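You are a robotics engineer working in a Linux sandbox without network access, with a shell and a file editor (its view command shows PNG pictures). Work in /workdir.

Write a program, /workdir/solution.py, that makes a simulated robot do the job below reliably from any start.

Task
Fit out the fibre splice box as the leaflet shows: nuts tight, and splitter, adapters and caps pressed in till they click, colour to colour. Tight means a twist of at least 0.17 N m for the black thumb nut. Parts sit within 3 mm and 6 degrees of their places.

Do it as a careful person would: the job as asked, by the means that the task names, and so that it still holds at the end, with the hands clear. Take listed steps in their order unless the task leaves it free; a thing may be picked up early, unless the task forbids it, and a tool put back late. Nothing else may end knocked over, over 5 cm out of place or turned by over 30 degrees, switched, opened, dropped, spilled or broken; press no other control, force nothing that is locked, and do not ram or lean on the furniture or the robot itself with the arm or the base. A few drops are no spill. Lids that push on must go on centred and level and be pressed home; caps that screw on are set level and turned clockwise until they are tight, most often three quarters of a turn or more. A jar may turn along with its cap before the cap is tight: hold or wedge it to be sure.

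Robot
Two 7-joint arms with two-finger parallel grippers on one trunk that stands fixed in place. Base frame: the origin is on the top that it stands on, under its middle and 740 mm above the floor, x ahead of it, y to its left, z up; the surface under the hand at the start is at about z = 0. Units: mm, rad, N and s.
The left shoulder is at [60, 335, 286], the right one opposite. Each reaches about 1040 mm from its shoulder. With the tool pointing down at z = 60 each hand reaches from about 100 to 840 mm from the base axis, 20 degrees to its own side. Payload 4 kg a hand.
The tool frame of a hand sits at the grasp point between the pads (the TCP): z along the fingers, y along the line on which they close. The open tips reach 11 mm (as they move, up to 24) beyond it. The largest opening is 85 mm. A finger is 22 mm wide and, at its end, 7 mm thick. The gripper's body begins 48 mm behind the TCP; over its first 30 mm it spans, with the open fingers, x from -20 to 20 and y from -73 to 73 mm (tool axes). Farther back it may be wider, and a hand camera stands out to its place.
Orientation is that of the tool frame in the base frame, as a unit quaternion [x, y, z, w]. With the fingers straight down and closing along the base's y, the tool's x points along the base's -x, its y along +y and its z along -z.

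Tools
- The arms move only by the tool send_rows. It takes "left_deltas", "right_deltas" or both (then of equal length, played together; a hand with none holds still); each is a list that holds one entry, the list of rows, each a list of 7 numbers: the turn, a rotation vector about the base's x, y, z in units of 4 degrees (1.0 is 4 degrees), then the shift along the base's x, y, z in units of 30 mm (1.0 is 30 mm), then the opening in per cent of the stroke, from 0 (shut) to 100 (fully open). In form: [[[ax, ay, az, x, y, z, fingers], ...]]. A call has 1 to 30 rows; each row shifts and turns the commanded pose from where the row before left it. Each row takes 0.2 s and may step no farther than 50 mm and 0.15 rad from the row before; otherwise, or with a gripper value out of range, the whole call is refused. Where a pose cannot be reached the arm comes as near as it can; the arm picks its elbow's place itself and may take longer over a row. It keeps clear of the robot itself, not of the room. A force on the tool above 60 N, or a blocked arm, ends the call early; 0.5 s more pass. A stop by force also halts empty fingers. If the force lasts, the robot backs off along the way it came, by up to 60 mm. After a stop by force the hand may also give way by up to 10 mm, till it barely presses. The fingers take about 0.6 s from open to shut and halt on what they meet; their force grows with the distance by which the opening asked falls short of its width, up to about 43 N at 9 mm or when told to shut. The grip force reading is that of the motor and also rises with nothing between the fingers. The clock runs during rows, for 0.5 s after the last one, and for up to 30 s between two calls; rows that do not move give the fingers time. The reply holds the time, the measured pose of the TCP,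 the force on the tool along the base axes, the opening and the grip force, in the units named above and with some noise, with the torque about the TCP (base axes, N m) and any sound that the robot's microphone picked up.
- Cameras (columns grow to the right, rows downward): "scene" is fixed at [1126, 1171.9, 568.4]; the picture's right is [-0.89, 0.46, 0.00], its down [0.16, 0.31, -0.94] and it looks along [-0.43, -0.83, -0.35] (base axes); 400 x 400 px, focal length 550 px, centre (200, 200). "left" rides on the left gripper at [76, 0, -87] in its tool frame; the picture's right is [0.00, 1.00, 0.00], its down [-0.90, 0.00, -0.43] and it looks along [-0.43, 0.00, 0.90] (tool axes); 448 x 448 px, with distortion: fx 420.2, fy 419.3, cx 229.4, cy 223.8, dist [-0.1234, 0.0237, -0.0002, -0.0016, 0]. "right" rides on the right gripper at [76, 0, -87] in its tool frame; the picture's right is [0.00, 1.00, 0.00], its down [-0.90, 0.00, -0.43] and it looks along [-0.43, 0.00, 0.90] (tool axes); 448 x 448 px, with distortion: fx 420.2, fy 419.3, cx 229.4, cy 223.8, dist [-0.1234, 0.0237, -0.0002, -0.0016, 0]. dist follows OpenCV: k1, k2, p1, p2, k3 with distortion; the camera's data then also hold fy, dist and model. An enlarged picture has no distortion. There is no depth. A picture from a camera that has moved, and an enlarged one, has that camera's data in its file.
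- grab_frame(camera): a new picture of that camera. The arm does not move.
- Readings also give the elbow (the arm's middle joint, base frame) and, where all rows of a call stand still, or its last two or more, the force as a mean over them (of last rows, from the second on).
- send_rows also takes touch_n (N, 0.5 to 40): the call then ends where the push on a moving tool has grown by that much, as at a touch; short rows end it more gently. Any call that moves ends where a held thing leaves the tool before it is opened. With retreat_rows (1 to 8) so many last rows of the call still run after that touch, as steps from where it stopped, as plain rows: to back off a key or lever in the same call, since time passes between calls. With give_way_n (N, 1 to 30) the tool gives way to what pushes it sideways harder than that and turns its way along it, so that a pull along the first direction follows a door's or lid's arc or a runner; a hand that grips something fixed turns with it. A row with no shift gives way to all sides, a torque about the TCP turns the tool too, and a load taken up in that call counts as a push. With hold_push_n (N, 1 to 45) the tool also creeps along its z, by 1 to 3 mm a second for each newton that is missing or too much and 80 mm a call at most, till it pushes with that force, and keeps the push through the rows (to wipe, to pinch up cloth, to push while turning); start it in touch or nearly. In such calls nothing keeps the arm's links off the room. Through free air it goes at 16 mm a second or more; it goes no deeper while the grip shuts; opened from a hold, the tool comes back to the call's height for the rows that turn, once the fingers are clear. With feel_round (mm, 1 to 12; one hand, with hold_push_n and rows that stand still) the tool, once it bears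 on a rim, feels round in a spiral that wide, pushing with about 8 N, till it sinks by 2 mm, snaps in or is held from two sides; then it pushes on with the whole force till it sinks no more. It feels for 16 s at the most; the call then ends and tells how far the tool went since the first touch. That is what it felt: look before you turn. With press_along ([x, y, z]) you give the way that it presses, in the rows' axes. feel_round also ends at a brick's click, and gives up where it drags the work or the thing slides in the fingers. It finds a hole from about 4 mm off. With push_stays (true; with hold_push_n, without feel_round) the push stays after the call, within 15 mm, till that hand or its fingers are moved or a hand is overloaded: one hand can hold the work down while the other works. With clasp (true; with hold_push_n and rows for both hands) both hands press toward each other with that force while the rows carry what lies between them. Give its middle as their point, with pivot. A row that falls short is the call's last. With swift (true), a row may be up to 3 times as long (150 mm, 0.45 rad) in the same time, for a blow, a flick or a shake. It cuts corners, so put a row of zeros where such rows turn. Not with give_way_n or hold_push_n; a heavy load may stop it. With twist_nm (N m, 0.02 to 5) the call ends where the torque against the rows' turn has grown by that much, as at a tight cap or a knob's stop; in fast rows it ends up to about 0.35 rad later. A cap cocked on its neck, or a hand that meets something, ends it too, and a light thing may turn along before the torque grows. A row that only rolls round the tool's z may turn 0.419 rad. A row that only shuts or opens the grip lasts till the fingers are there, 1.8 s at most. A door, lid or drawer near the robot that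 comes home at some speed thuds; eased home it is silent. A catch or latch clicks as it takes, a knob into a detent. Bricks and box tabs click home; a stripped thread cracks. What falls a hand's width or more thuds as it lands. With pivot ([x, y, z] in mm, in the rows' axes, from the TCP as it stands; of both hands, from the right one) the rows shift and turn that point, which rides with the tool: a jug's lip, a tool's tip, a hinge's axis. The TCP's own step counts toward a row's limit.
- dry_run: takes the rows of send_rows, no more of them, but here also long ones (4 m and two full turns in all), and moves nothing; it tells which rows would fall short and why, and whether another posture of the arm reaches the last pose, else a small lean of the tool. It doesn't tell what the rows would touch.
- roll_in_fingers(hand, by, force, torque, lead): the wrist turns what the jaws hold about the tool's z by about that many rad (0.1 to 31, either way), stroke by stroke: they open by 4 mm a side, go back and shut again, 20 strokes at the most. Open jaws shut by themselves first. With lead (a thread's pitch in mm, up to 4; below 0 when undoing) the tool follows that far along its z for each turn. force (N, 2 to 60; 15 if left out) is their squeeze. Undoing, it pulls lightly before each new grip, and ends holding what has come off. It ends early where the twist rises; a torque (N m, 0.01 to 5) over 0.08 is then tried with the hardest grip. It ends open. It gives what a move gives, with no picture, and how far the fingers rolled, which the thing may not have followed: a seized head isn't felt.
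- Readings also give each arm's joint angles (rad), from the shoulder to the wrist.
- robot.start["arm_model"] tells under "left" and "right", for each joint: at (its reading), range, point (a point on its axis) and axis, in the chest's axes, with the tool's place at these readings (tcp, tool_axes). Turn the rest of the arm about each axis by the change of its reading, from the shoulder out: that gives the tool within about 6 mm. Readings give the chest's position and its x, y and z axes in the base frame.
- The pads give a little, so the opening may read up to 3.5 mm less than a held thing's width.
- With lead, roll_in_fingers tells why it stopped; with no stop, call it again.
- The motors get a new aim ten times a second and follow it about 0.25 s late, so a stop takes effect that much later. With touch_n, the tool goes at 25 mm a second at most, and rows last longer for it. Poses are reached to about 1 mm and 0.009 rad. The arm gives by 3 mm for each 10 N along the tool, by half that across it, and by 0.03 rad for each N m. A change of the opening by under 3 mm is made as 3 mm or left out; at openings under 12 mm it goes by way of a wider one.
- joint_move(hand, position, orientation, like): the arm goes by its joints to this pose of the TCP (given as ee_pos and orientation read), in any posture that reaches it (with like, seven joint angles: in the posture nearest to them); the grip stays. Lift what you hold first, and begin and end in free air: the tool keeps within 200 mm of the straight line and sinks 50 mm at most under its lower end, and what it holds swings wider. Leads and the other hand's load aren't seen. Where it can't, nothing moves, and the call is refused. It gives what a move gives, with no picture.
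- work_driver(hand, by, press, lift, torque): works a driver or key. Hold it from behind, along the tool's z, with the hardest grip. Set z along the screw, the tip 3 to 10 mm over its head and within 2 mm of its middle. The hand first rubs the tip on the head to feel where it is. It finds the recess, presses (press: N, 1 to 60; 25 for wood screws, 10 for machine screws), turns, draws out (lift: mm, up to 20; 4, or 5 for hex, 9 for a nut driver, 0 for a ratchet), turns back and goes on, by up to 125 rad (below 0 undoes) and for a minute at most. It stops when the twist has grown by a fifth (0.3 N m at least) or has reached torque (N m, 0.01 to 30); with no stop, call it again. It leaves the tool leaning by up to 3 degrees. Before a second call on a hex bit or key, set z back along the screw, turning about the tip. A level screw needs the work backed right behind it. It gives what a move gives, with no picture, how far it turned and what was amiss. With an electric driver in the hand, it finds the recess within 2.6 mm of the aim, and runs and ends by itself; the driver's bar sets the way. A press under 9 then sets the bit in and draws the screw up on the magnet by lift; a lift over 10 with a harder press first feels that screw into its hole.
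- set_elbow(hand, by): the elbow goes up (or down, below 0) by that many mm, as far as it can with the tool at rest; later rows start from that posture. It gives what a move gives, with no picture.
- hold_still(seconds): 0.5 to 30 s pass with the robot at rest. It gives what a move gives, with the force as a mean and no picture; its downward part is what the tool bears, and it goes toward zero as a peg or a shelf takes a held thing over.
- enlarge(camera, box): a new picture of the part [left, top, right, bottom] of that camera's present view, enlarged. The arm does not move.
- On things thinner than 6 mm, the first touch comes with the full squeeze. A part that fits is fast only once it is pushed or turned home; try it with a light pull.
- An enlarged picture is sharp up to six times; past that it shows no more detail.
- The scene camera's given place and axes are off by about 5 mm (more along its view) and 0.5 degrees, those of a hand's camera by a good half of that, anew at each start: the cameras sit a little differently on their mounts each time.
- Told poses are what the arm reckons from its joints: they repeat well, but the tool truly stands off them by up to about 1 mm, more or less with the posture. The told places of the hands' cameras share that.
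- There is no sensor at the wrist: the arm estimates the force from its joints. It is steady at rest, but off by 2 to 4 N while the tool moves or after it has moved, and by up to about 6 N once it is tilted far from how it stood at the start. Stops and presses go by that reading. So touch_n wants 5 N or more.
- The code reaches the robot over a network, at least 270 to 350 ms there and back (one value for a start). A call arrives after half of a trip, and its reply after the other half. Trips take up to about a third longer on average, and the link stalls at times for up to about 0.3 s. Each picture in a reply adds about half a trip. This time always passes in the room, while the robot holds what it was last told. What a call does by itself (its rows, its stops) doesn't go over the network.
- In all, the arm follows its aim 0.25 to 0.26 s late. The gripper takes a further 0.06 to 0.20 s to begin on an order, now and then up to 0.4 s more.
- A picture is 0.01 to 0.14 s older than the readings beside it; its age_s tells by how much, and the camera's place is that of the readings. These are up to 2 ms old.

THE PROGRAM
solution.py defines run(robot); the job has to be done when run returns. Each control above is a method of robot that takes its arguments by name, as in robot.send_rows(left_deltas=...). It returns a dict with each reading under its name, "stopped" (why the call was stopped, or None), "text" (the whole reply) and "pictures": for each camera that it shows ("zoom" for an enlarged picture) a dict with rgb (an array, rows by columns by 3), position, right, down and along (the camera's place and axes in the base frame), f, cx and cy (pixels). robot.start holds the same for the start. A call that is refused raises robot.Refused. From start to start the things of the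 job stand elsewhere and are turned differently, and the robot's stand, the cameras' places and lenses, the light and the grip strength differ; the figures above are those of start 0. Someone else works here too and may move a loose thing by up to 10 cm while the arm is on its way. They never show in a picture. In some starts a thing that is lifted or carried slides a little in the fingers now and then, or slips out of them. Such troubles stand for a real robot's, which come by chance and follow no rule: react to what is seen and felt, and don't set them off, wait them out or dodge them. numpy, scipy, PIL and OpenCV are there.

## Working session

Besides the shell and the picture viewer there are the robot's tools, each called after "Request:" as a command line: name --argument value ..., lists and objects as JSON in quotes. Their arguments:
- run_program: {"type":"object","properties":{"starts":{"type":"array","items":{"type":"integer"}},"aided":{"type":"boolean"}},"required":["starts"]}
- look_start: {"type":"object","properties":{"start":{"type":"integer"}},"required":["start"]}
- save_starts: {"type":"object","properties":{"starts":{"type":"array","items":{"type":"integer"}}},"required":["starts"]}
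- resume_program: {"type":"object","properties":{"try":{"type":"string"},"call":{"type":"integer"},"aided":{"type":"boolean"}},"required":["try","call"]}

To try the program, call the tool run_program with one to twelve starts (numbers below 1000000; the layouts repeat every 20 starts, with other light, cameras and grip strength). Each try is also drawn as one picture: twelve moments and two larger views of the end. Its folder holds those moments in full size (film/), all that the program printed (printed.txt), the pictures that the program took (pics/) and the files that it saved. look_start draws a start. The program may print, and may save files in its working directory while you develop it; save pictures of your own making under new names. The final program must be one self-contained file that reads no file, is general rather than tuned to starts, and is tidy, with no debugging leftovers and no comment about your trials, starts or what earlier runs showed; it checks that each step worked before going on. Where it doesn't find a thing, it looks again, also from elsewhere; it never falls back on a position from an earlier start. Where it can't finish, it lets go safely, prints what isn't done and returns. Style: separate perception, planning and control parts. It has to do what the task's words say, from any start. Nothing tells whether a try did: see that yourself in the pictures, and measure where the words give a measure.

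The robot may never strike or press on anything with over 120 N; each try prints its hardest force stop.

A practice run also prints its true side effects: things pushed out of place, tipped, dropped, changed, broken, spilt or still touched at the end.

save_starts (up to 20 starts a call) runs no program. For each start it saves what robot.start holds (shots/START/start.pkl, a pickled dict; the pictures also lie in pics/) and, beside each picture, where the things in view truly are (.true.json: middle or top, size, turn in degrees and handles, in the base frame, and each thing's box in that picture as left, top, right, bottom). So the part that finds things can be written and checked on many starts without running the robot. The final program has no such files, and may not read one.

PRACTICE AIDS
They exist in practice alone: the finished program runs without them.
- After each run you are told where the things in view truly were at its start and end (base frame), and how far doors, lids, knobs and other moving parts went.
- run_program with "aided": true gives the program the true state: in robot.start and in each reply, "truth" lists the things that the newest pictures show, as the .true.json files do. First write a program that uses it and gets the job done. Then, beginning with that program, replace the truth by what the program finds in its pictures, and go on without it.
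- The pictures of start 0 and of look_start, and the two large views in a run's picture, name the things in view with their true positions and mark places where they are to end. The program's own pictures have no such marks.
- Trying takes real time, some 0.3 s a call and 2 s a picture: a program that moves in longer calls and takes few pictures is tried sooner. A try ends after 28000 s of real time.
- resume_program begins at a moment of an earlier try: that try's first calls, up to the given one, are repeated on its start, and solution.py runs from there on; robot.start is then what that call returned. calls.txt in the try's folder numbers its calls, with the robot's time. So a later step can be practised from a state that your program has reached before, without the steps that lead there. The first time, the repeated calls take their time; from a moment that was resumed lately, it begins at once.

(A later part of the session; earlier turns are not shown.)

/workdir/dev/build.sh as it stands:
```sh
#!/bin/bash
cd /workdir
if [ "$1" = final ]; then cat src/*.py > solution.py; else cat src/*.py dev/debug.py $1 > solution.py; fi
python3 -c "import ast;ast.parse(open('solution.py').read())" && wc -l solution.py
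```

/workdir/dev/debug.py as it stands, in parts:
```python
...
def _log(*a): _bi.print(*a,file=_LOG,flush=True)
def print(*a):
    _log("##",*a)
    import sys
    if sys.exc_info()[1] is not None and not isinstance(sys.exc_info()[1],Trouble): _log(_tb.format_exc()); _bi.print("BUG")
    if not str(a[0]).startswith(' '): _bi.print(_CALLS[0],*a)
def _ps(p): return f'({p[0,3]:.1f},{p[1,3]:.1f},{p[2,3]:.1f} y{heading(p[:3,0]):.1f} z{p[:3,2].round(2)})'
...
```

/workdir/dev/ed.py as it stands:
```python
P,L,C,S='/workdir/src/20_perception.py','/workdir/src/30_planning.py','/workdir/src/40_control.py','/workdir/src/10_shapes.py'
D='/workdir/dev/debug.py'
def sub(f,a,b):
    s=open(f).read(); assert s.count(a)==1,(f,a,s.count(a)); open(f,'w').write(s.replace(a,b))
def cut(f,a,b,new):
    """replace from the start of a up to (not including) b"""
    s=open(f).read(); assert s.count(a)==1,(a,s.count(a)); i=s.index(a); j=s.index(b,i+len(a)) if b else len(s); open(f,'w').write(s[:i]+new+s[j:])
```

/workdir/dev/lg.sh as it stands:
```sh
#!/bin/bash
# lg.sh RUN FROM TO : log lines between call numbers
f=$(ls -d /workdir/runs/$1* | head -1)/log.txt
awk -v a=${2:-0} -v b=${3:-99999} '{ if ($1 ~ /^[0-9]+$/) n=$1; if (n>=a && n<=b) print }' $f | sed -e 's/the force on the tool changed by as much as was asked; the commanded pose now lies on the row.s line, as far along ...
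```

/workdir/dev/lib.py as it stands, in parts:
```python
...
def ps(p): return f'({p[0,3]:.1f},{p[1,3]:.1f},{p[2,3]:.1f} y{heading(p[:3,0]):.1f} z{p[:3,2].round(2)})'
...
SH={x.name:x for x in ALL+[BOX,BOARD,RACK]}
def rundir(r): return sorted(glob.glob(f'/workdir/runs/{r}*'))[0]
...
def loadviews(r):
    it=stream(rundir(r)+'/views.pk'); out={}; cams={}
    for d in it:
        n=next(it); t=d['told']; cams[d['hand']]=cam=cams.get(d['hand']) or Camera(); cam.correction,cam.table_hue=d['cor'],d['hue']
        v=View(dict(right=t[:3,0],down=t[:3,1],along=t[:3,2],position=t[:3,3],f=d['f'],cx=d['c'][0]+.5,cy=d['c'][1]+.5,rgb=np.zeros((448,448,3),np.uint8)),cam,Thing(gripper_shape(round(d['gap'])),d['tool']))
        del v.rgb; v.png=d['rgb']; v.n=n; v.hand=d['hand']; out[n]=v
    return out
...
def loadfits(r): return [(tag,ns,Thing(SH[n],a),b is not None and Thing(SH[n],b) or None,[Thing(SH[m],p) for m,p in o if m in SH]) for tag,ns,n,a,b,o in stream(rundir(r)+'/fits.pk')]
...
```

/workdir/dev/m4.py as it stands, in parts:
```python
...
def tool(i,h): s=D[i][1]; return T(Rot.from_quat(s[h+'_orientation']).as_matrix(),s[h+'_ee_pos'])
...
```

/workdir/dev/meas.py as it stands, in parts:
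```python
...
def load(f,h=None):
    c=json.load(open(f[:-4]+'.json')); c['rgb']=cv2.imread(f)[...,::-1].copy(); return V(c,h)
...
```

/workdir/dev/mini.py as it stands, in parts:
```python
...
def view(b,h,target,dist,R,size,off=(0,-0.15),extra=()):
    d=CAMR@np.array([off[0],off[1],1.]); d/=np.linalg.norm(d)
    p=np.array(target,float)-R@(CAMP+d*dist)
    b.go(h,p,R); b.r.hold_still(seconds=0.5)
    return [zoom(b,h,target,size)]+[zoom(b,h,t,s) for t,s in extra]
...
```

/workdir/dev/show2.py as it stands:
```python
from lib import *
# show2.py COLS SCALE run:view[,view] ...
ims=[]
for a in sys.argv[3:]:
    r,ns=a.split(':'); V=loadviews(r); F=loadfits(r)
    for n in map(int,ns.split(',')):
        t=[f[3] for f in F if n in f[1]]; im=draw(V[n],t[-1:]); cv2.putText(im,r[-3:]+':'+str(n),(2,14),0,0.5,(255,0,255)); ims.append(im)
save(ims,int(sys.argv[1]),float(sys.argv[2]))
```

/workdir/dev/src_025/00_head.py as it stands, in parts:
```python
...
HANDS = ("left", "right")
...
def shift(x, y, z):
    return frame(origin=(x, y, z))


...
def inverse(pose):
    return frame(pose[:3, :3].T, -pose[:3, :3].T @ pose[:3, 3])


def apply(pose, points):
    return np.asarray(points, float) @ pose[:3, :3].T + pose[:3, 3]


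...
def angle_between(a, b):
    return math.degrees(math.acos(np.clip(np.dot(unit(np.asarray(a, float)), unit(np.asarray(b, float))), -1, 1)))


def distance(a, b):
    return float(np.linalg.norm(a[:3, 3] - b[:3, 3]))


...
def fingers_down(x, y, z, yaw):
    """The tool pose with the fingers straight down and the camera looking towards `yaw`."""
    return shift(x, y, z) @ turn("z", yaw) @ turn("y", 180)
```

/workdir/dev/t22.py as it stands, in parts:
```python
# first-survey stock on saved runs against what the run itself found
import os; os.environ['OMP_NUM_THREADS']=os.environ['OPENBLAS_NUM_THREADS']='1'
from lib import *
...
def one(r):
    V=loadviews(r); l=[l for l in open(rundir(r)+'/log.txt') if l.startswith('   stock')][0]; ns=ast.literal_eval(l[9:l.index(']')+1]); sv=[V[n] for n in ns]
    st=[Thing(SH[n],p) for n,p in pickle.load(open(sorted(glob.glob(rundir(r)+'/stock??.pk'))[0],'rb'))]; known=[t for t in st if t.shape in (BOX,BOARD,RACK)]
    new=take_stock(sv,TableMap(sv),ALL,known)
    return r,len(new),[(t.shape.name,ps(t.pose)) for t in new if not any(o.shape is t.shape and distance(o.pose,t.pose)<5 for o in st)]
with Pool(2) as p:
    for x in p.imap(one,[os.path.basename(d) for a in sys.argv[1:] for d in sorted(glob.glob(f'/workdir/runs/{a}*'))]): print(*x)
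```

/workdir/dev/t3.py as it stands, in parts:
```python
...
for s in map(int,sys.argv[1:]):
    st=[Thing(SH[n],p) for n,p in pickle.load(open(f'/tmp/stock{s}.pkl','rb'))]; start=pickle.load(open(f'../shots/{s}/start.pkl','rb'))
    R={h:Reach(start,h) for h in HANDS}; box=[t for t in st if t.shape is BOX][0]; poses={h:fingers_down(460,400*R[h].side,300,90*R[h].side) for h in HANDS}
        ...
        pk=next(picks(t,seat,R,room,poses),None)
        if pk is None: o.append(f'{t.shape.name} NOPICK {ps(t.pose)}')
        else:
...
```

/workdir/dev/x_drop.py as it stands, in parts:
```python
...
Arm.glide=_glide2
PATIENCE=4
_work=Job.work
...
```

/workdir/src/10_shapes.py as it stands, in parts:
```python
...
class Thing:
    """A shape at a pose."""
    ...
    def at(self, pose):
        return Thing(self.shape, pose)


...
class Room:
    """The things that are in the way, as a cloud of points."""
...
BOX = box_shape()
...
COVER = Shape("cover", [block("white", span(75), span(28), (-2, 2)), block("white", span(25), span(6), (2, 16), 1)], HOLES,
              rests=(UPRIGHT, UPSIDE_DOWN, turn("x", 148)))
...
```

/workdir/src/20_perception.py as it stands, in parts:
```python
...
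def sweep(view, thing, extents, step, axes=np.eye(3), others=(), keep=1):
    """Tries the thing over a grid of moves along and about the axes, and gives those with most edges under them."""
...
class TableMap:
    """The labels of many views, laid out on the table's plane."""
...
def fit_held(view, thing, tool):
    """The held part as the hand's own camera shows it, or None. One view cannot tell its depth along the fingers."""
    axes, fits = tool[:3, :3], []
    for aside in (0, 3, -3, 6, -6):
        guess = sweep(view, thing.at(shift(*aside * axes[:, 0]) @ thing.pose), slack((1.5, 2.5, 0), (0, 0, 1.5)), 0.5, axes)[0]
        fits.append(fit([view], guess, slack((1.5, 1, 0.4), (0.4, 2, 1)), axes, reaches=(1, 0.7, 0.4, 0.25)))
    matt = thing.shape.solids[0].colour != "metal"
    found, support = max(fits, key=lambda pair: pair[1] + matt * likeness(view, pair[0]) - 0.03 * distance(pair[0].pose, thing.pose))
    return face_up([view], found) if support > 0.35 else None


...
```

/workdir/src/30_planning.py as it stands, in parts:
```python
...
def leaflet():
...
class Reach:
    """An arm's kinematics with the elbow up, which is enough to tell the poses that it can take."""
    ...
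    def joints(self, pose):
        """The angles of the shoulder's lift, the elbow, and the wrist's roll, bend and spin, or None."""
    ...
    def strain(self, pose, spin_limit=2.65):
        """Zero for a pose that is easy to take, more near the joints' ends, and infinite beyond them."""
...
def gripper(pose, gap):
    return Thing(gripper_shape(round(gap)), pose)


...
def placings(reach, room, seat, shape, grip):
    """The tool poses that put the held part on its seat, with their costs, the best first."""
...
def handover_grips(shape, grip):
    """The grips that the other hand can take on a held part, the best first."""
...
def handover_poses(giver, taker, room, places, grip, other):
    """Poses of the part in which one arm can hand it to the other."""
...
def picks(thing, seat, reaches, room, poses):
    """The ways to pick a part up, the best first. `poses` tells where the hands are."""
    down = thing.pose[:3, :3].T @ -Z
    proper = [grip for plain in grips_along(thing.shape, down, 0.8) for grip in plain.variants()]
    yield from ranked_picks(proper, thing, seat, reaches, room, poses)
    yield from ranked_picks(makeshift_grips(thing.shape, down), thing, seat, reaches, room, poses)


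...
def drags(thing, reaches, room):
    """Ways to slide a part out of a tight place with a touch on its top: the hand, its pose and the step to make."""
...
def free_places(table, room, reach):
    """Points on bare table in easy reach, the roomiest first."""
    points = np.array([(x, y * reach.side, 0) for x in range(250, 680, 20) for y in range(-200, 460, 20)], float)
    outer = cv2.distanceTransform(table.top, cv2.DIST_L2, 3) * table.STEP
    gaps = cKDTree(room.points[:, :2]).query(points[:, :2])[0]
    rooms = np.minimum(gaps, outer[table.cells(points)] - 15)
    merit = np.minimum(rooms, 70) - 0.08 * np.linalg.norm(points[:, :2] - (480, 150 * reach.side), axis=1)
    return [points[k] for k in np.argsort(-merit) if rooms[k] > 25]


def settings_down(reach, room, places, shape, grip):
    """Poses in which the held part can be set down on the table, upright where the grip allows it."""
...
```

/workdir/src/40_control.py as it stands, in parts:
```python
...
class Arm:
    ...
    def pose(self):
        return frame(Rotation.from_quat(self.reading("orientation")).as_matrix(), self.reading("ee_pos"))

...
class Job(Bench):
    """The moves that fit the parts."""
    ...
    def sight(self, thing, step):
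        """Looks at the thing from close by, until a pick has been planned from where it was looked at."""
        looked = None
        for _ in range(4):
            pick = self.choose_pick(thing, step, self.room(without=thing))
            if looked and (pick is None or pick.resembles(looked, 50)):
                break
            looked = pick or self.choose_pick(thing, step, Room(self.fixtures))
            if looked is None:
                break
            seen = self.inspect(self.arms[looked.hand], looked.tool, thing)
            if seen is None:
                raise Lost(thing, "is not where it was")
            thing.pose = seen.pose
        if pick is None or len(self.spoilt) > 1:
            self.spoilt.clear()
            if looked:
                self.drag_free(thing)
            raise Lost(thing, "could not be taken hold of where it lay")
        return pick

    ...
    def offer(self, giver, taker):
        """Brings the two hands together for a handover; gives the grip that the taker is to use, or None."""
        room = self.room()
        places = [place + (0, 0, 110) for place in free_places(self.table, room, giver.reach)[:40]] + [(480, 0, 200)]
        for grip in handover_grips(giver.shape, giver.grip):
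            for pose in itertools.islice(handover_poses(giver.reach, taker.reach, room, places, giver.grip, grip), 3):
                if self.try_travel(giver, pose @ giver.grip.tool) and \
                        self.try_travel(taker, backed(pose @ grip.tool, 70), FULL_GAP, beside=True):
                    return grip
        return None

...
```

```bash
cd /workdir && sed -i 's/if pick is None or len(self.spoilt) > 1:/if pick is None or len(self.spoilt) > 2:/' src/40_control.py; W=230 dev/lg.sh 025_start60 165 204 | grep -v "err \[\|fit fit\| dry " | grep -v "gap 8[45]" | cut -c1-150 | head -32; echo; W=230 dev/lg.sh 025_start78 612 640 | grep -v "err \[\|fit fit\| dry " | grep -v "gap 8[45]"| cut -c1-170 | head -24; echo;  W=230 dev/lg.sh 025_start82 864 967 | grep  "held\|recog\|##\|hand_over"| cut -c1-200
```

```text
165 279s r 3  [438.2, -18.6, 124.0] F [1.1, -0.3, 0.5] gap 11.8 44.6
   held 166 [0.2 0.4 0.2] [-0.1  0.3  0.2] moved 0.5 0.3 (438.6,-18.2,96.2 y-89.6 z[-0. -0.  1.]) [('TRUE', [439.0, -19.0, 98.0], 90.0, 0)]
     fit measure_box 167 [-0.3 -0.1  0.1] [0.  0.  0.1] support 0.94 
168 282s r 2  [437.1, -19.8, 102.2] F [0.6, -0.2, 0.2] gap 11.8 45.0
169 284s r 15 {'touch_n': 8} [436.6, -19.1, 90.7] F [1.0, 0.6, 1.0] gap 11.8 45.1 stopped in row 9: TOUCH
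170 286s r 11 {'touch_n': 12.0} [436.9, -18.8, 90.7] F [1.1, 1.3, 1.5] gap 11.8 45.0 stopped in row 6: TOUCH
171 287s r 2  [437.6, -19.1, 102.5] F [1.7, 0.5, -2.1] gap 11.8 44.4
172 289s r 15 {'touch_n': 8} [437.9, -19.1, 94.8] F [-0.1, 1.9, 0.2] gap 11.8 45.0 stopped in row 6: TOUCH
173 292s r 12 {'touch_n': 12.0} [436.8, -19.5, 90.5] F [-0.7, 1.0, 0.9] gap 11.8 45.1 stopped in row 7: TOUCH
174 293s r 2  [436.4, -19.3, 103.0] F [0.4, 0.4, -0.7] gap 11.8 44.7
175 295s r 16 {'touch_n': 8} [435.9, -20.2, 93.0] F [2.3, 1.3, 2.0] gap 11.8 44.9 stopped in row 8: TOUCH
176 297s r 11 {'touch_n': 12.0} [436.6, -18.9, 92.9] F [1.5, 0.8, 1.4] gap 11.8 44.7 stopped in row 4: TOUCH
177 298s r 2  [436.1, -18.9, 103.0] F [1.0, 1.0, -1.5] gap 11.8 45.0
178 300s r 16 {'touch_n': 8} [436.6, -18.2, 95.6] F [-0.2, 0.0, 0.3] gap 11.8 44.9 stopped in row 6: TOUCH
179 302s r 12 {'touch_n': 12.0} [436.8, -18.5, 90.2] F [-0.8, 1.3, 0.7] gap 11.8 44.2 stopped in row 7: TOUCH
180 303s r 2  [436.5, -20.1, 102.5] F [-0.4, 2.1, -1.2] gap 11.8 44.7
181 306s r 15 {'touch_n': 8} [436.9, -19.7, 90.1] F [-0.3, 1.4, 0.8] gap 11.8 45.0 stopped in row 9: TOUCH
182 308s r 10 {'touch_n': 12.0} [437.0, -19.5, 90.1] F [-0.3, 1.2, 0.6] gap 11.8 44.7 stopped in row 6: TOUCH
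183 309s r 3  [436.7, -19.1, 125.0] F [1.7, 0.9, -0.8] gap 11.8 44.8
185 311s r 3  [436.6, -19.2, 124.8] F [1.7, 0.8, -0.9] gap 11.8 44.6
   held 186 [ 0.2  0.8 -0. ] [ 0.3  1.1 -0.2] moved 0.8 1.1 (437.6,-18.7,97.0 y-89.3 z[ 0.01 -0.02  1.  ]) [('TRUE', [437.0, -20.0, 99.0], 91.0, 0)]
     fit measure_box 187 [ 0.  0. -0.] [ 0. -0.  0.] support 0.93 
188 313s r 2  [435.9, -19.1, 103.1] F [1.6, 0.5, 1.2] gap 11.8 45.1
189 316s r 16 {'touch_n': 8} [436.4, -19.2, 90.2] F [2.4, 0.9, 2.2] gap 11.8 44.5 stopped in row 10: TOUCH
190 318s r 10 {'touch_n': 12.0} [436.3, -19.0, 90.2] F [2.8, 1.4, 1.6] gap 11.8 45.1 stopped in row 6: TOUCH
191 319s r 2  [436.7, -19.4, 102.5] F [0.6, -0.1, -0.6] gap 11.8 44.7
192 322s r 15 {'touch_n': 8} [436.5, -18.3, 90.2] F [1.8, 0.6, 1.2] gap 11.8 44.8 stopped in row 9: TOUCH
193 324s r 10 {'touch_n': 12.0} [436.5, -18.2, 90.2] F [1.8, 1.5, 1.7] gap 11.8 44.5 stopped in row 6: TOUCH
194 325s r 2  [435.6, -18.3, 103.3] F [3.2, 1.6, 0.0] gap 11.8 44.8
195 327s r 16 {'touch_n': 8} [435.5, -18.7, 94.5] F [4.1, 1.8, -1.2] gap 11.8 45.8 stopped in row 7: TOUCH
196 329s r 12 {'touch_n': 12.0} [436.0, -18.7, 90.1] F [3.6, 1.8, 0.5] gap 11.8 45.0 stopped in row 7: TOUCH
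197 330s r 2  [436.0, -18.3, 102.2] F [4.4, 2.4, -2.1] gap 11.8 45.1

612 1429s l 3  [479.5, -213.5, 125.6] F [0.0, -0.2, -0.2] gap 14.8 40.8
   held 613 [ 1.2  0.3 -0.6] [-0.2 -1.   0.2] moved 1.4 1.0 (480.3,-214.5,108.5 y-98.3 z[0.01 0.   1.  ]) [('TRUE', [479.0, -213.0, 106.0], 82.0, 1)]
     fit measure_box 614 [1.  0.5 0.3] [-0.  -0.  -0.3] support 0.97 
615 1432s l 4  [478.3, -212.0, 54.2] F [1.2, -1.4, 0.1] gap 14.8 41.1
616 1434s l 14 {'touch_n': 8} [478.9, -212.2, 40.7] F [-0.1, -0.5, 2.3] gap 14.8 41.2 stopped in row 8: TOUCH
617 1437s l 10 {'touch_n': 12.0} [478.8, -212.3, 40.7] F [0.9, -0.4, 2.2] gap 14.8 41.1 stopped in row 8: TOUCH
618 1438s l 2  [479.5, -211.1, 54.8] F [-1.2, -1.9, 0.0] gap 14.8 41.0
619 1440s l 15 {'touch_n': 8} [479.4, -212.1, 53.5] F [-2.2, -1.0, -0.5] gap 14.8 40.7 stopped in row 4: TOUCH
620 1443s l 16 {'touch_n': 12.0} [478.4, -211.9, 40.8] F [0.0, -0.7, 1.0] gap 14.8 40.7 stopped in row 12: TOUCH
621 1444s l 2  [477.9, -211.6, 54.0] F [-0.2, -0.2, 1.2] gap 14.8 41.2
622 1447s l 14 {'touch_n': 8} [477.6, -211.5, 40.7] F [1.5, -1.9, 1.4] gap 14.8 40.6 stopped in row 10: TOUCH
623 1449s l 10 {'touch_n': 12.0} [477.6, -211.5, 40.7] F [0.9, -1.3, 1.8] gap 14.8 41.0 stopped in row 7: TOUCH
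624 1450s l 2  [478.1, -210.8, 54.0] F [-1.1, -0.5, 0.2] gap 14.8 40.3
625 1453s l 14 {'touch_n': 8} [478.5, -211.5, 40.6] F [-0.1, -2.2, 2.2] gap 14.8 40.7 stopped in row 9: TOUCH
626 1455s l 10 {'touch_n': 12.0} [478.3, -211.8, 40.6] F [-0.2, -0.3, 2.6] gap 14.8 41.3 stopped in row 7: TOUCH
627 1456s l 2  [478.1, -212.6, 54.4] F [0.1, -1.6, 1.2] gap 14.8 41.1
628 1458s l 15 {'touch_n': 8} [478.3, -212.8, 53.9] F [0.9, -0.9, 0.5] gap 14.8 41.0 stopped in row 4: TOUCH
629 1460s l 14 {'touch_n': 12.0} [478.4, -212.7, 53.2] F [-1.5, -0.5, 1.2] gap 14.8 40.9 stopped in row 6: TOUCH
630 1461s l 4  [478.6, -211.3, 125.3] F [-1.2, -0.9, 1.1] gap 14.8 40.7
632 1463s l 3  [478.5, -211.4, 125.2] F [-0.5, -2.0, -0.4] gap 14.8 40.4
   held 633 [ 1.8 -1.  -0.2] [-0.2 -1.8 -1.9] moved 2.1 1.8 (481.5,-211.8,108.3 y-96.4 z[0.03 0.01 1.  ]) [('TRUE', [478.0, -212.0, 104.0], 82.0, 0)]
     fit measure_box 634 [-0.5  0.7  0.2] [-0.   0.  -0.2] support 0.97 
635 1466s l 4  [475.1, -211.9, 54.5] F [0.0, -0.3, 0.9] gap 14.8 40.7
636 1468s l 15 {'touch_n': 8} [475.4, -212.1, 54.1] F [1.8, 0.4, 0.0] gap 14.8 40.4 stopped in row 4: TOUCH

## Trying again: the yellow adapter left the fingers.
   recognise [884, 887] yellow adapter [601.2 -41.3  12.3] (600.9,-41.6,11.7 y26.3 z[ 0.44 -0.9  -0.  ]) [('TRUE', [600.0, -42.0, 12.0], 26.0, 90)]
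   recognise [905, 908] yellow adapter [ 350.  -300.    12.3] (349.5,-294.4,12.0 y90.5 z[1.   0.01 0.  ]) [('TRUE', [348.0, -295.0, 12.0], -90.0, 90)]
     fit fit_held 915 [-0.5 -0.2 -0.2] [-0. -0. -0.] support 0.73 
     fit fit_held 915 [ 0.4 -0.1 -0.1] [0.1 1.1 0.7] support 0.24 
     fit fit_held 915 [ 0.9  1.  -0.3] [ 0.  -1.1 -0.1] support 0.49 
     fit fit_held 915 [ 0.4 -0.1 -0.1] [0.1 1.1 0.7] support 0.24 
     fit fit_held 915 [0.2 0.1 0.3] [0.1 0.2 0.7] support 0.21 
   held 915 [-0.5  0.2  0.3] [-0.  0.  0.] moved 0.6 0.0 (349.0,-294.6,11.8 y90.5 z[1.   0.01 0.  ]) [('TRUE', [348.0, -295.0, 12.0], -90.0, 90)]
   recognise [927, 930] yellow adapter [ 350.  -300.    12.3] (352.1,-293.2,11.6 y75.1 z[ 0.97 -0.26  0.  ]) [('TRUE', [351.0, -293.0, 12.0], -105.0, 90)]
     fit fit_held 937 [-0.5  0.2 -0.3] [0.  0.1 0.1] support 0.72 
     fit fit_held 937 [ 0.2 -0.1 -0.1] [0.1 0.3 0.1] support 0.23 
     fit fit_held 937 [ 0.8 -0.9 -0.4] [0.1 0.3 0.1] support 0.60 
     fit fit_held 937 [ 0.2 -0.1 -0.1] [0.1 0.3 0.1] support 0.23 
     fit fit_held 937 [-0.   0.3  0.2] [0.3 1.3 0. ] support 0.23 
   held 937 [-0.5  0.5  0.4] [-0.  -0.1 -0.1] moved 0.8 0.1 (351.5,-293.5,11.4 y75.2 z[ 0.97 -0.26  0.  ]) [('TRUE', [351.0, -293.0, 12.0], -105.0, 90)]
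   recognise [949, 952] yellow adapter [ 350.  -300.    12.3] (350.4,-299.4,11.5 y90.2 z[1. 0. 0.]) [('TRUE', [349.0, -300.0, 12.0], -90.0, 90)]
     fit fit_held 959 [-0.   0.  -0.2] [-0.  -0.1  0.1] support 0.68 
     fit fit_held 959 [-0.   0.   0.1] [-0.  -0.7 -0.2] support 0.25 
     fit fit_held 959 [ 0.9  0.8 -0.3] [ 0.1 -0.3  0.6] support 0.54 
     fit fit_held 959 [-0.   0.   0.1] [-0.  -0.7 -0.2] support 0.25 
     fit fit_held 959 [-0.1 -0.2  0.1] [0.  1.3 0.3] support 0.27 
   held 959 [-0.5 -0.5  0.2] [-0.   0.1 -0.1] moved 0.7 0.1 (349.9,-298.9,11.4 y90.2 z[1. 0. 0.]) [('TRUE', [349.0, -299.0, 12.0], -90.0, 90)]
## Trying again: the yellow adapter could not be turned the right way.
```

```bash
cd /workdir && grep "fit_held 1[5-8][0-9] \|held 1[5-8][0-9] " runs/025_start60/log.txt | cut -c1-170;  grep "held 6[0-3][0-9] " runs/025_start78/log.txt | cut -c1-170;  W=200 dev/lg.sh 025_start82 909 924 | grep -v "err \[\|fit fit"; cd dev;  python3 show2.py 4 0.7 025_start60:166,186 025_start78:613,633
```

```text
     fit fit_held 161 [0.2 0.  0. ] [ 0.   0.2 -0.1] support 0.92 
     fit fit_held 161 [-0.5  0.3  0.2] [ 0.2  0.5 -0.1] support 0.75 
     fit fit_held 161 [ 1.4 -0.6 -0. ] [ 0.   0.2 -0.1] support 0.92 
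     fit fit_held 161 [-0.6  0.4 -0.1] [ 0.1  0.1 -0.1] support 0.44 
     fit fit_held 161 [ 0.3 -0.   0. ] [ 0.   0.2 -0.1] support 0.47 
   held 161 [ 0.1 -0.1  0. ] [-0.  -0.2 -0.3] moved 0.1 0.2 (359.7,-372.7,1.2 y155.4 z[ 0.01 -0.    1.  ]) [('TRUE', [360.0, -374.0, 9.0], -25.0, 0)]
     fit fit_held 166 [ 0.4 -0.2 -0.2] [ 0.3 -0.1  0.2] support 0.49 
     fit fit_held 166 [ 0.3 -0.3 -0.3] [-0.7  0.1  0.2] support 0.38 
     fit fit_held 166 [ 0.3  0.1 -0.4] [-0.6  0.1  0.2] support 0.30 
     fit fit_held 166 [ 0.1 -0.2 -0.2] [ 0.3  0.3 -0.1] support 0.28 
     fit fit_held 166 [ 0.2 -0.3 -0.3] [-1.1 -0.4  0.2] support 0.33 
   held 166 [0.2 0.4 0.2] [-0.1  0.3  0.2] moved 0.5 0.3 (438.6,-18.2,96.2 y-89.6 z[-0. -0.  1.]) [('TRUE', [439.0, -19.0, 98.0], 90.0, 0)]
     fit fit_held 186 [0.3 0.2 0. ] [1.1 0.4 0.2] support 0.50 
     fit fit_held 186 [0.3 0.2 0.1] [1.1 0.4 0.1] support 0.43 
     fit fit_held 186 [ 0.3 -1.   0.1] [ 0.7 -0.2  0.4] support 0.29 
     fit fit_held 186 [-0.2 -0.   0.3] [ 0.5 -0.1 -0. ] support 0.35 
     fit fit_held 186 [ 0.2  0.1 -0. ] [ 0.8 -0.2  0. ] support 0.28 
   held 186 [ 0.2  0.8 -0. ] [ 0.3  1.1 -0.2] moved 0.8 1.1 (437.6,-18.7,97.0 y-89.3 z[ 0.01 -0.02  1.  ]) [('TRUE', [437.0, -20.0, 99.0], 91.0, 0)]
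     fit fit_held 608 [-0.2 -0.1  0. ] [ 0.1 -0.1 -0. ] support 0.56 
     fit fit_held 608 [-0.3 -0.3  0.1] [-0.3  0.2 -0.4] support 0.42 
     fit fit_held 608 [-0.7 -1.   0. ] [ 0.3 -0.2 -0. ] support 0.57 
     fit fit_held 608 [-0.   0.2  0. ] [-1.   0.6  1. ] support 0.34 
     fit fit_held 608 [-0.  0.  0.] [0. 0. 0.] support 0.00 
   held 608 [-0.3  0.1 -0. ] [ 0.  -0.4  0. ] moved 0.3 0.4 (541.6,212.1,12.4 y150.3 z[-0.   -0.01  1.  ]) [('TRUE', [542.0, 212.0, 13.0], -30.0, 0)]
     fit fit_held 613 [ 0.3 -0.   0.1] [ 0.2 -0.2 -0.1] support 0.44 
     fit fit_held 613 [-0.3 -0.2  0.6] [-0.   1.   1.4] support 0.54 
     fit fit_held 613 [ 0.4 -0.2  0.1] [-0.1 -0.3  0.1] support 0.34 
     fit fit_held 613 [-0.4 -0.1 -0.2] [-0.  -0.7  1.7] support 0.36 
     fit fit_held 613 [ 0.3  0.5 -0. ] [-0.   0.1 -0.6] support 0.10 
   held 613 [ 1.2  0.3 -0.6] [-0.2 -1.   0.2] moved 1.4 1.0 (480.3,-214.5,108.5 y-98.3 z[0.01 0.   1.  ]) [('TRUE', [479.0, -213.0, 106.0], 82.0, 1)]
     fit fit_held 633 [ 0.3 -0.   0.2] [0.1 1.8 0.3] support 0.40 
     fit fit_held 633 [ 0.3 -0.   0.2] [0.1 1.8 0.3] support 0.40 
     fit fit_held 633 [ 0.4 -0.6 -0. ] [-0.  -0.1 -0.1] support 0.30 
     fit fit_held 633 [-1.1 -0.   0. ] [0.2 1.3 0.6] support 0.38 
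     fit fit_held 633 [ 1.2 -1.   0.1] [-0.1 -0.2  0.2] support 0.32 
   held 633 [ 1.8 -1.  -0.2] [-0.2 -1.8 -1.9] moved 2.1 1.8 (481.5,-211.8,108.3 y-96.4 z[0.03 0.01 1.  ]) [('TRUE', [478.0, -212.0, 104.0], 82.0, 0)]
911 1984s r 4  [362.1, -294.3, 78.2] F [-1.1, -1.6, 0.1] gap 38.7 0.1
912 1986s r 2  [358.5, -294.0, 57.6] F [0.1, -2.0, -0.4] gap 38.7 0.1
913 1988s r 8 {'touch_n': 8} [353.5, -294.2, 29.6] F [-0.9, -0.6, -0.7] gap 38.7 0.1
914 1989s r 1  [353.4, -294.1, 29.6] F [-1.3, -1.0, -0.2] gap 24.1 37.2
   held 915 [-0.5  0.2  0.3] [-0.  0.  0.] moved 0.6 0.0 (349.0,-294.6,11.8 y90.5 z[1.   0.01 0.  ]) [('TRUE', [348.0, -295.0, 12.0], -90.0, 90)]
916 1992s r 4  [353.6, -294.1, 84.3] F [-2.1, -0.2, 0.0] gap 24.1 38.3
918 1994s r 5  [354.8, -300.9, 85.1] F [-1.1, -1.1, -1.0] gap 24.1 37.4
919 1996s r 3  [353.8, -300.6, 49.8] F [-1.0, -2.5, -0.6] gap 24.1 37.4
920 1999s r 11 {'touch_n': 6} [354.3, -300.5, 29.5] F [-0.9, -1.4, -0.2] gap 24.1 37.5 stopped in row 11: TOUCH
921 2000s r 1  [354.5, -300.4, 29.4] F [-0.7, -1.3, -0.5] gap 36.4 0.0
923 2002s r 4  [363.5, -302.8, 84.0] F [-0.5, -0.3, -2.0] gap 36.4 0.1
```

View /workdir/pics/z.png

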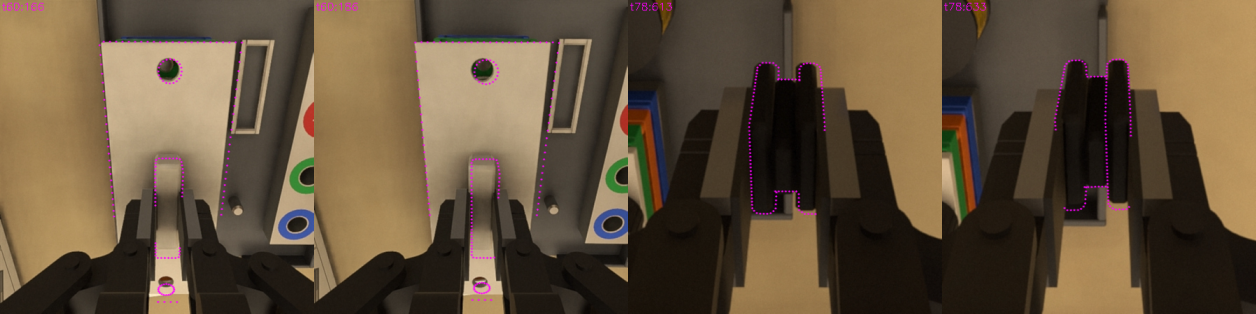

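```bash
cd /workdir/dev && python3 - <<'E'
from lib import *
r='025_start82'; V=loadviews(r); F=loadfits(r); sv=[v for n,v in V.items() if n<45][:10]; tm=TableMap(sv)
start=pickle.load(open('../shots/2/start.pkl','rb')); R={h:Reach(start,h) for h in HANDS}
for tag,ns,a,t,o in F:
    if tag=='rec' and ns[0] in(884,905):
        room=Room(o); step=[s for s in leaflet() if s.shape is t.shape][0]
        for pk in itertools.islice(picks(t,o[0].pose@step.seat,R,room,{h:fingers_down(0,0,0,0) for h in HANDS}),4):
            hg=handover_grips(t.shape,pk.grip); oh=HANDS[1-HANDS.index(pk.hand)]; pl=free_places(tm,room,R[pk.hand])
            hp=hg and next(handover_poses(R[pk.hand],R[oh],room,[p+(0,0,110) for p in pl[:40]]+[(480,0,200)],pk.grip,hg[0]),None)
            print(ns,pk.hand,ps(pk.tool),pk.grip.cost,R[pk.hand].strain(pk.tool),np.round(R[pk.hand].joints(pk.tool),2),len(hg),hp is not None and len(hp) and ps(hp))
E
cat t11.py | head -30
```

```text
[884, 887] left (600.9,-41.7,31.0 y-153.7 z[-0.  0. -1.]) 4.0 0.038809406210782216 [1.1  0.92 0.   1.13 2.07] 4 (530.0,200.0,110.0 y-0.0 z[ 0.   -0.71  0.71])
[884, 887] right (600.9,-41.7,31.0 y26.3 z[-0.  0. -1.]) 4.0 0.0 [1.   1.15 0.   0.99 0.03] 4 (350.0,-300.0,110.0 y180.0 z[0.   0.71 0.71])
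[884, 887] left (600.9,-41.7,31.0 y26.3 z[-0.  0. -1.]) 4.0 0.0 [ 1.1   0.92  0.    1.13 -1.07] 4 (530.0,200.0,110.0 y-0.0 z[ 0.   -0.71  0.71])
[884, 887] left (597.3,-43.5,32.6 y-153.7 z[ 0.16  0.08 -0.98]) 5.25 0.0 [1.04 1.07 0.19 0.97 1.89] 2 (530.0,200.0,110.0 y-7.1 z[ 0.   -0.71  0.71])
[905, 908] right (343.0,-294.5,28.2 y0.5 z[ 0.  0. -1.]) 0.0 1.2893987662816895 [ 0.55  2.37 -0.    0.22  0.13] 6 (670.0,80.0,110.0 y-180.0 z[0.   0.71 0.71])
[905, 908] right (349.5,-294.4,28.2 y0.5 z[ 0.  0. -1.]) 0.5 1.1035477680385668 [ 0.55  2.35 -0.    0.23  0.13] 4 (670.0,80.0,110.0 y-180.0 z[0.   0.71 0.71])
[905, 908] right (353.7,-294.4,29.7 y0.5 z[-0.17 -0.   -0.99]) 1.75 0.0 [0.62 2.17 0.04 0.53 0.07] 4 (670.0,80.0,110.0 y-180.0 z[0.   0.64 0.77])
[905, 908] right (349.5,-294.4,31.3 y90.5 z[ 0.  0. -1.]) 4.0 1.0523278630080626 [ 0.54  2.35 -0.    0.25 -1.44] 4 (350.0,-300.0,110.0 y-180.0 z[0.   0.71 0.71])
from lib import *
import builtins
import lib; ff=find_fallen
def find_fallen(views,shape,known,place,reach,rival=None):
    t=time.time(); r=ff(views,shape,known,place,reach,rival); print('   fallen',shape.name,rival and ps(rival.pose),r and ps(r.pose),round(time.time()-t)); return r
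lib.find_fallen=find_fallen
for r in sys.argv[1:]:
    V=loadviews(r); F=loadfits(r); out=[]
    for tag,ns,a,b,o in F:
        if tag=='rec' and b:
            c=recognise([V[n] for n in ns],b,o)
            if c is None or distance(b.pose,c.pose)>0.7 or angle_between(b.pose[:3,2],c.pose[:3,2])>2:
                print(r,ns,a.shape.name,ps(b.pose),c and ps(c.pose),flush=True)
```

```bash
cd /workdir && for d in runs/024_*; do echo -n "${d#runs/024_start}: $(grep -c "touch_n': 6" $d/log.txt) setdowns, $(grep -c 'has slid' $d/log.txt) slid; "; done; echo; cd dev; python3 - <<'E'
from ed import *
sub(L,'''    return [points[k] for k in np.argsort(-merit) if rooms[k] > 25]
''','''    places = []
    for k in np.argsort(-merit):
        if rooms[k] > 25 and all(np.linalg.norm(points[k] - place) > 35 for place in places):
            places.append(points[k])
    return places


def meeting_places(table, room, reach):
    """Points for a handover: low over bare table, and else higher up over anything."""
    low = [place + (0, 0, 110) for place in free_places(table, room, reach)[:40]]
    return low + [(x, y, 200) for y in (0, 120, -120, 240, -240) for x in (480, 580, 400)]
''')
sub(C,'''        places = [place + (0, 0, 110) for place in free_places(self.table, room, giver.reach)[:40]] + [(480, 0, 200)]
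''','''        places = meeting_places(self.table, room, giver.reach)
''')
sub(P,'''    for aside in (0, 3, -3, 6, -6):
        guess = sweep(view, thing.at(shift(*aside * axes[:, 0]) @ thing.pose),''','''    for slide in ((0, 0), (3, 0), (-3, 0), (6, 0), (-6, 0), (0, 4.5)):
        guess = sweep(view, thing.at(shift(*axes[:, ::2] @ slide) @ thing.pose),''')
sub(P,'''or None. One view cannot tell its depth along the fingers."""''','''or None. One view tells little of its depth along the fingers."""''')
E
cat > t24.py <<'E'
import os; os.environ['OMP_NUM_THREADS']=os.environ['OPENBLAS_NUM_THREADS']='1'
from lib import *
cv2.setNumThreads(1)
from multiprocessing import Pool
def one(r):
    V=loadviews(r); out=[]; n=0; L={l.split()[1]:l for l in open(rundir(r)+'/log.txt') if l.startswith('   held')}
    for tag,ns,a,b,o in loadfits(r):
        if tag=='held':
            v=V[ns[0]]; c=fit_held(v,a,v.gripper.pose); n+=1; del v.rgb
            if (b is None)!=(c is None) or (b and distance(b.pose,c.pose)>1.2):
                d=lambda t:t and (v.gripper.pose[:3,:3].T@(t.pose-a.pose)[:3,3]).round(1)
                l=L[str(ns[0])]; T=eval(l[l.rindex(" [('T"):]) if "[('T" in l else None
                out.append(f'{r} {ns} {a.shape.name} {d(b)} -> {d(c)} true {T and d(a.at(shift(*T[0][1])@shift(*-7*(a.shape is COVER)*a.pose[:3,2])))}')
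    return n,out
with Pool(2) as p:
    N=0
    for n,o in p.imap(one,[os.path.basename(d) for a in sys.argv[1:] for d in sorted(glob.glob(f'/workdir/runs/{a}*'))]):
        N+=n
        for x in o: print(x,flush=True)
print(N)
E
time python3 t24.py 025 024
```

```text
100: 0 setdowns, 0 slid; 102: 2 setdowns, 1 slid; 103: 0 setdowns, 0 slid; 105: 3 setdowns, 2 slid; 107: 2 setdowns, 0 slid; 111: 0 setdowns, 0 slid; 114: 2 setdowns, 2 slid; 116: 2 setdowns, 1 slid; 119: 0 setdowns, 0 slid; 122: 1 setdowns, 0 slid; 125: 0 setdowns, 0 slid; 139: 1 setdowns, 0 slid; 
025_start60 [166] cover [0.2 0.4 0.2] -> [0.  0.1 4.8] true [-0.6  0.9  5.4]
025_start60 [186] cover [ 0.2  0.8 -0. ] -> [-0.1 -0.5  5.4] true [-1.1  0.1  5. ]
025_start60 [233] cover [0.9 0.3 0.2] -> [0.8 0.4 4.3] true [-0.   1.1  2.2]
025_start64 [399] splitter [-0.7  0.3  0.4] -> [-2.4  0.9  4.2] true None
025_start64 [656] green adapter [ 0.2  0.2 -0. ] -> [-2.2  0.1  4.4] true [ 0.5 -0.5  0. ]
025_start68 [473] splitter [0.6 0.  0.6] -> [ 1.6 -0.3 -0.5] true None
025_start68 [645] blue adapter [ 1.1 -0.   0.3] -> [-1.4  0.   4.2] true [0.2 0.4 2.4]
025_start68 [881] yellow adapter [ 2.3  0.2 -0. ] -> [-1.1  0.5  4.2] true [-1.   1.5  4.1]
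025_start69 [939] yellow adapter [ 0.7  1.9 -0.1] -> [-1.7  2.4  4.3] true [1.7 2.  0. ]
025_start74 [526] splitter [-0.2  0.5 -0.2] -> [ 1.1  0.6 -0.4] true None
025_start74 [539] splitter [-0.3  0.1  0.2] -> [-2.6 -0.2  4.8] true None
025_start75 [355] splitter [-1.  -0.   0.4] -> [ 0.5  0.1 -0. ] true None
025_start78 [448] splitter [-0.6 -0.1  0.5] -> [ 0.4 -0.1 -0.2] true None
025_start78 [633] grommet [ 1.8 -1.  -0.2] -> [-1.1 -0.9  4.7] true [-1.7 -0.3  4.1]
024_start100 [483] red adapter [ 0.2 -0.4 -0. ] -> [-2.1 -0.5  4.3] true None
024_start105 [83] blue cassette None -> [0.6 0.4 4.8] true None
024_start105 [678] yellow adapter [ 0.8 -0.3 -0.1] -> [-1.4 -0.2  4.3] true None
024_start114 [395] splitter [ 1.  -0.   0.1] -> [-0.9 -0.5  0.2] true None
024_start119 [83] blue cassette [ 1.3 -1.2  0.2] -> [-0.5 -0.6  4.3] true None
024_start122 [323] splitter [ 0.5 -0.5  0.3] -> [-1.2 -0.5  4.4] true None
1157
real	4m9.835s
user	7m53.625s
sys	0m2.651s
```

```bash
cd /workdir/dev && python3 - <<'E'
from ed import *
sub(P,'''    for slide in ((0, 0), (3, 0), (-3, 0), (6, 0), (-6, 0), (0, 4.5)):
''','''    for slide in [(0, 0), (3, 0), (-3, 0), (6, 0), (-6, 0)] + [(0, 4.5)] * (thing.shape.radius > 50):
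''')
sub(P,'''or None. One view tells little of its depth along the fingers."""''','''or None. Only a large part's depth can be told from one view."""''')
E
sed -i 's/^PATIENCE=4/PATIENCE=6/' x_drop.py
cat >> debug.py <<'E'
_drag=Job.drag_free
def _drag2(self,thing):
    d=next(drags(thing,self.reaches,self.room(without=thing)),None); _log('## DRAG',thing.shape.name,_ps(thing.pose),'box',apply(inverse(self.box.pose),thing.pose[:3,3]).round(),d and (d[0],_ps(d[1]),d[2].round())); _drag(self,thing)
Job.drag_free=_drag2
_sight=Job.sight
def _sight2(self,thing,step):
    p=_sight(self,thing,step); _log('   pick',p.hand,'MAKESHIFT'*p.grip.makeshift,'w',p.grip.width,'play',p.opening-p.grip.width,'cost',round(p.grip.cost,1),_ps(p.tool)); return p
Job.sight=_sight2
E
time python3 t4.py; ./build.sh dev/x_drop.py
```

```text
cassette 0 [0. 0. 1.] ['l56!', 'l56!', 'r56!', 'r56!']
cassette 1 [-0.  0. -1.] ['l56H56!', 'l56H56!', 'r56H56!', 'r56H56!']
cover 0 [0. 0. 1.] ['l12!', 'l12!', 'r12!', 'r12!']
cover 1 [-0.  0. -1.] ['l56H12!', 'l56H12!', 'r56H12!', 'r56H12!']
cover 2 [ 0.  1. -1.] ['l56H12!', 'r56H12!', 'r56H12!', 'l56H12!']
nut 0 [0. 0. 1.] ['l24!', 'l24!', 'r24!', 'r24!']
nut 1 [0. 1. 0.] ['l24H24!', 'l24H24!', 'r24H24!', 'r24H24!']
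drum 0 [0. 0. 1.] ['l44!', 'l44!', 'r44!', 'r44!']
drum 1 [0. 1. 0.] ['l44H44!', 'l44H44!', 'r44H44!', 'r44H44!']
splitter 0 [0. 1. 0.] ['l20H60!', 'l20H60!', 'r20H60!', 'r20H60!']
splitter 1 [0. 0. 1.] ['l60!', 'l60!', 'r60!', 'r60!']
splitter 2 [-0.  0. -1.] ['l14H60!', 'l14H60!', 'r14H60!', 'r14H60!']
grommet 0 [0. 0. 1.] ['l15!', 'l15!', 'r15!', 'r15!']
grommet 1 [-1.  0.  0.] ['l24H15!', 'l24H15!', 'r24H15!', 'r24H15!']
grommet 2 [0. 1. 0.] ['l15H15!', 'l15H15!', 'r15H15!', 'r15H15!']
adapter 0 [0. 1. 0.] ['l24H14!', 'l24H14!', 'r24H14!', 'r24H14!']
adapter 1 [0. 0. 1.] ['l14!', 'l14!', 'r14!', 'r14!']
adapter 2 [-0.  0. -1.] ['l16H14!', 'l16H14!', 'r16H14!', 'r16H14!']
cap 0 [0. 0. 1.] ['l21!', 'l21!', 'r21!', 'r21!']
cap 1 [0. 1. 0.] ['l21H21!', 'l21H21!', 'r21H21!', 'r21H21!']
2256 solution.py
real	0m11.946s
user	0m12.829s
sys	0m0.172s
```

```bash
cd /workdir/dev && cat > t25.py <<'E'
# plan the whole job on every layout from the first survey of a saved run
import os; os.environ['OMP_NUM_THREADS']=os.environ['OPENBLAS_NUM_THREADS']='1'
from lib import *
from multiprocessing import Pool
runs={}
for d in sorted(glob.glob('/workdir/runs/019_*')+glob.glob('/workdir/runs/02[0-5]_*')):
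    if glob.glob(d+'/stock??.pk') and os.path.exists(d+'/views.pk'): runs[int(d.split('start')[-1])%20]=os.path.basename(d)
def one(s):
    r=runs[s]; st=[Thing(SH[n],p) for n,p in pickle.load(open(sorted(glob.glob(rundir(r)+'/stock??.pk'))[0],'rb'))]; start=pickle.load(open(f'../shots/{s}/start.pkl','rb'))
    R={h:Reach(start,h) for h in HANDS}; box=[t for t in st if t.shape is BOX][0]; poses={h:fingers_down(460,400*R[h].side,300,90*R[h].side) for h in HANDS}
    tm=TableMap(list(loadviews(r).values())[:10]); o=[]; t0=time.time()
    for step in leaflet():
        c=[t for t in st if t.shape is step.shape and not hasattr(t,'done')]
        if not c: o.append('missing'); continue
        t=c[0]; st.remove(t); room=Room(st); seat=box.pose@step.seat
        pk=next(picks(t,seat,R,room,poses),None)
        if pk is None: o.append(f'{t.shape.name} NOPICK {ps(t.pose)}')
        else:
            lean=angle_between(pk.tool[:3,2],-Z); d=''
            if next(placings(R[pk.hand],room,seat,t.shape,pk.grip),None) is None:
                hg=handover_grips(t.shape,pk.grip); pl=meeting_places(tm,room,R[pk.hand]); oh=HANDS[1-HANDS.index(pk.hand)]
                if hg:
                    hp=next(handover_poses(R[pk.hand],R[oh],room,pl,pk.grip,hg[0]),None)
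                    d='H' if hp is not None and next(placings(R[oh],room,seat,t.shape,hg[0]),None) else 'H-FAIL'
                    if hp is not None and hp[2,3]>120: d+=str(hp[:3,3])
                else: d='R' if next(settings_down(R[pk.hand],room,free_places(tm,room,R[pk.hand]),t.shape,pk.grip),None) is not None else 'R-FAIL'
            if lean>5 or d not in('','H') or pk.opening-pk.grip.width<10 or pk.grip.cost>0.4: o.append(f'{t.shape.kind} {pk.hand[0]} L{lean:.0f} w{pk.grip.width} p{pk.opening-pk.grip.width} {d}')
        n=Thing(t.shape,seat); n.done=1; st.append(n)
    return s,round(time.time()-t0),o
with Pool(2) as p:
    for x in p.imap(one,sorted(runs)): print(*x)
E
python3 t25.py
```

```text
0 3 ['grommet l L0 w15 p14 ']
1 3 ['adapter l L20 w24.5 p14.0 H']
2 5 ['cassette r L10 w56 p14 ', 'cassette r L10 w56 p14 ', 'nut l L10 w24 p14 R']
3 3 ['adapter r L0 w24.5 p7.0 H', 'cap l L10 w21 p14 ']
4 2 ['cap l L10 w21 p14 ']
5 4 ['nut l L10 w24 p14 R', 'adapter l L30 w24.5 p14.0 H']
6 2 ['adapter l L10 w24.5 p14.0 H']
7 4 ['cassette r L0 w56 p7 ', 'adapter l L20 w24.5 p14.0 H', 'adapter l L10 w24.5 p7.0 H', 'cap l L10 w21 p14 ']
8 2 ['adapter l L0 w24.5 p4.5 H', 'adapter l L10 w24.5 p14.0 H']
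9 3 []
10 3 ['cassette r L0 w56 p7 ', 'grommet r L10 w15 p14 ', 'adapter l L20 w35 p14 H']
11 3 ['missing']
12 2 ['adapter l L10 w24.5 p14.0 H']
13 3 ['grommet l L10 w15 p14 ', 'cap l L10 w21 p14 ']
14 3 ['cover r L10 w12 p14 ', 'cap l L10 w21 p14 ']
15 3 ['cover r L10 w12 p14 ']
16 3 ['cover r L10 w50 p14 ', 'grommet l L10 w24 p14 ', 'adapter r L0 w24.5 p14.0 H']
17 4 ['cover r L10 w12 p14 ', 'grommet l L10 w24 p14 ', 'adapter r L0 w24.5 p4.5 H', 'adapter l L0 w24.5 p14.0 H[580.   0. 200.]', 'adapter l L10 w24.5 p7.0 H']
18 3 ['cassette r L0 w56 p14 H[ 350. -280.  180.]']
19 3 ['cassette r L10 w56 p10 ', 'cassette r L10 w56 p14 ', 'cover r L10 w12 p14 ', 'splitter r L10 w20 p14 H', 'grommet r L20 w15 p14 R', 'grommet l L10 w15 p14 ', 'adapter l L10 w24.5 p14.0 H']
```

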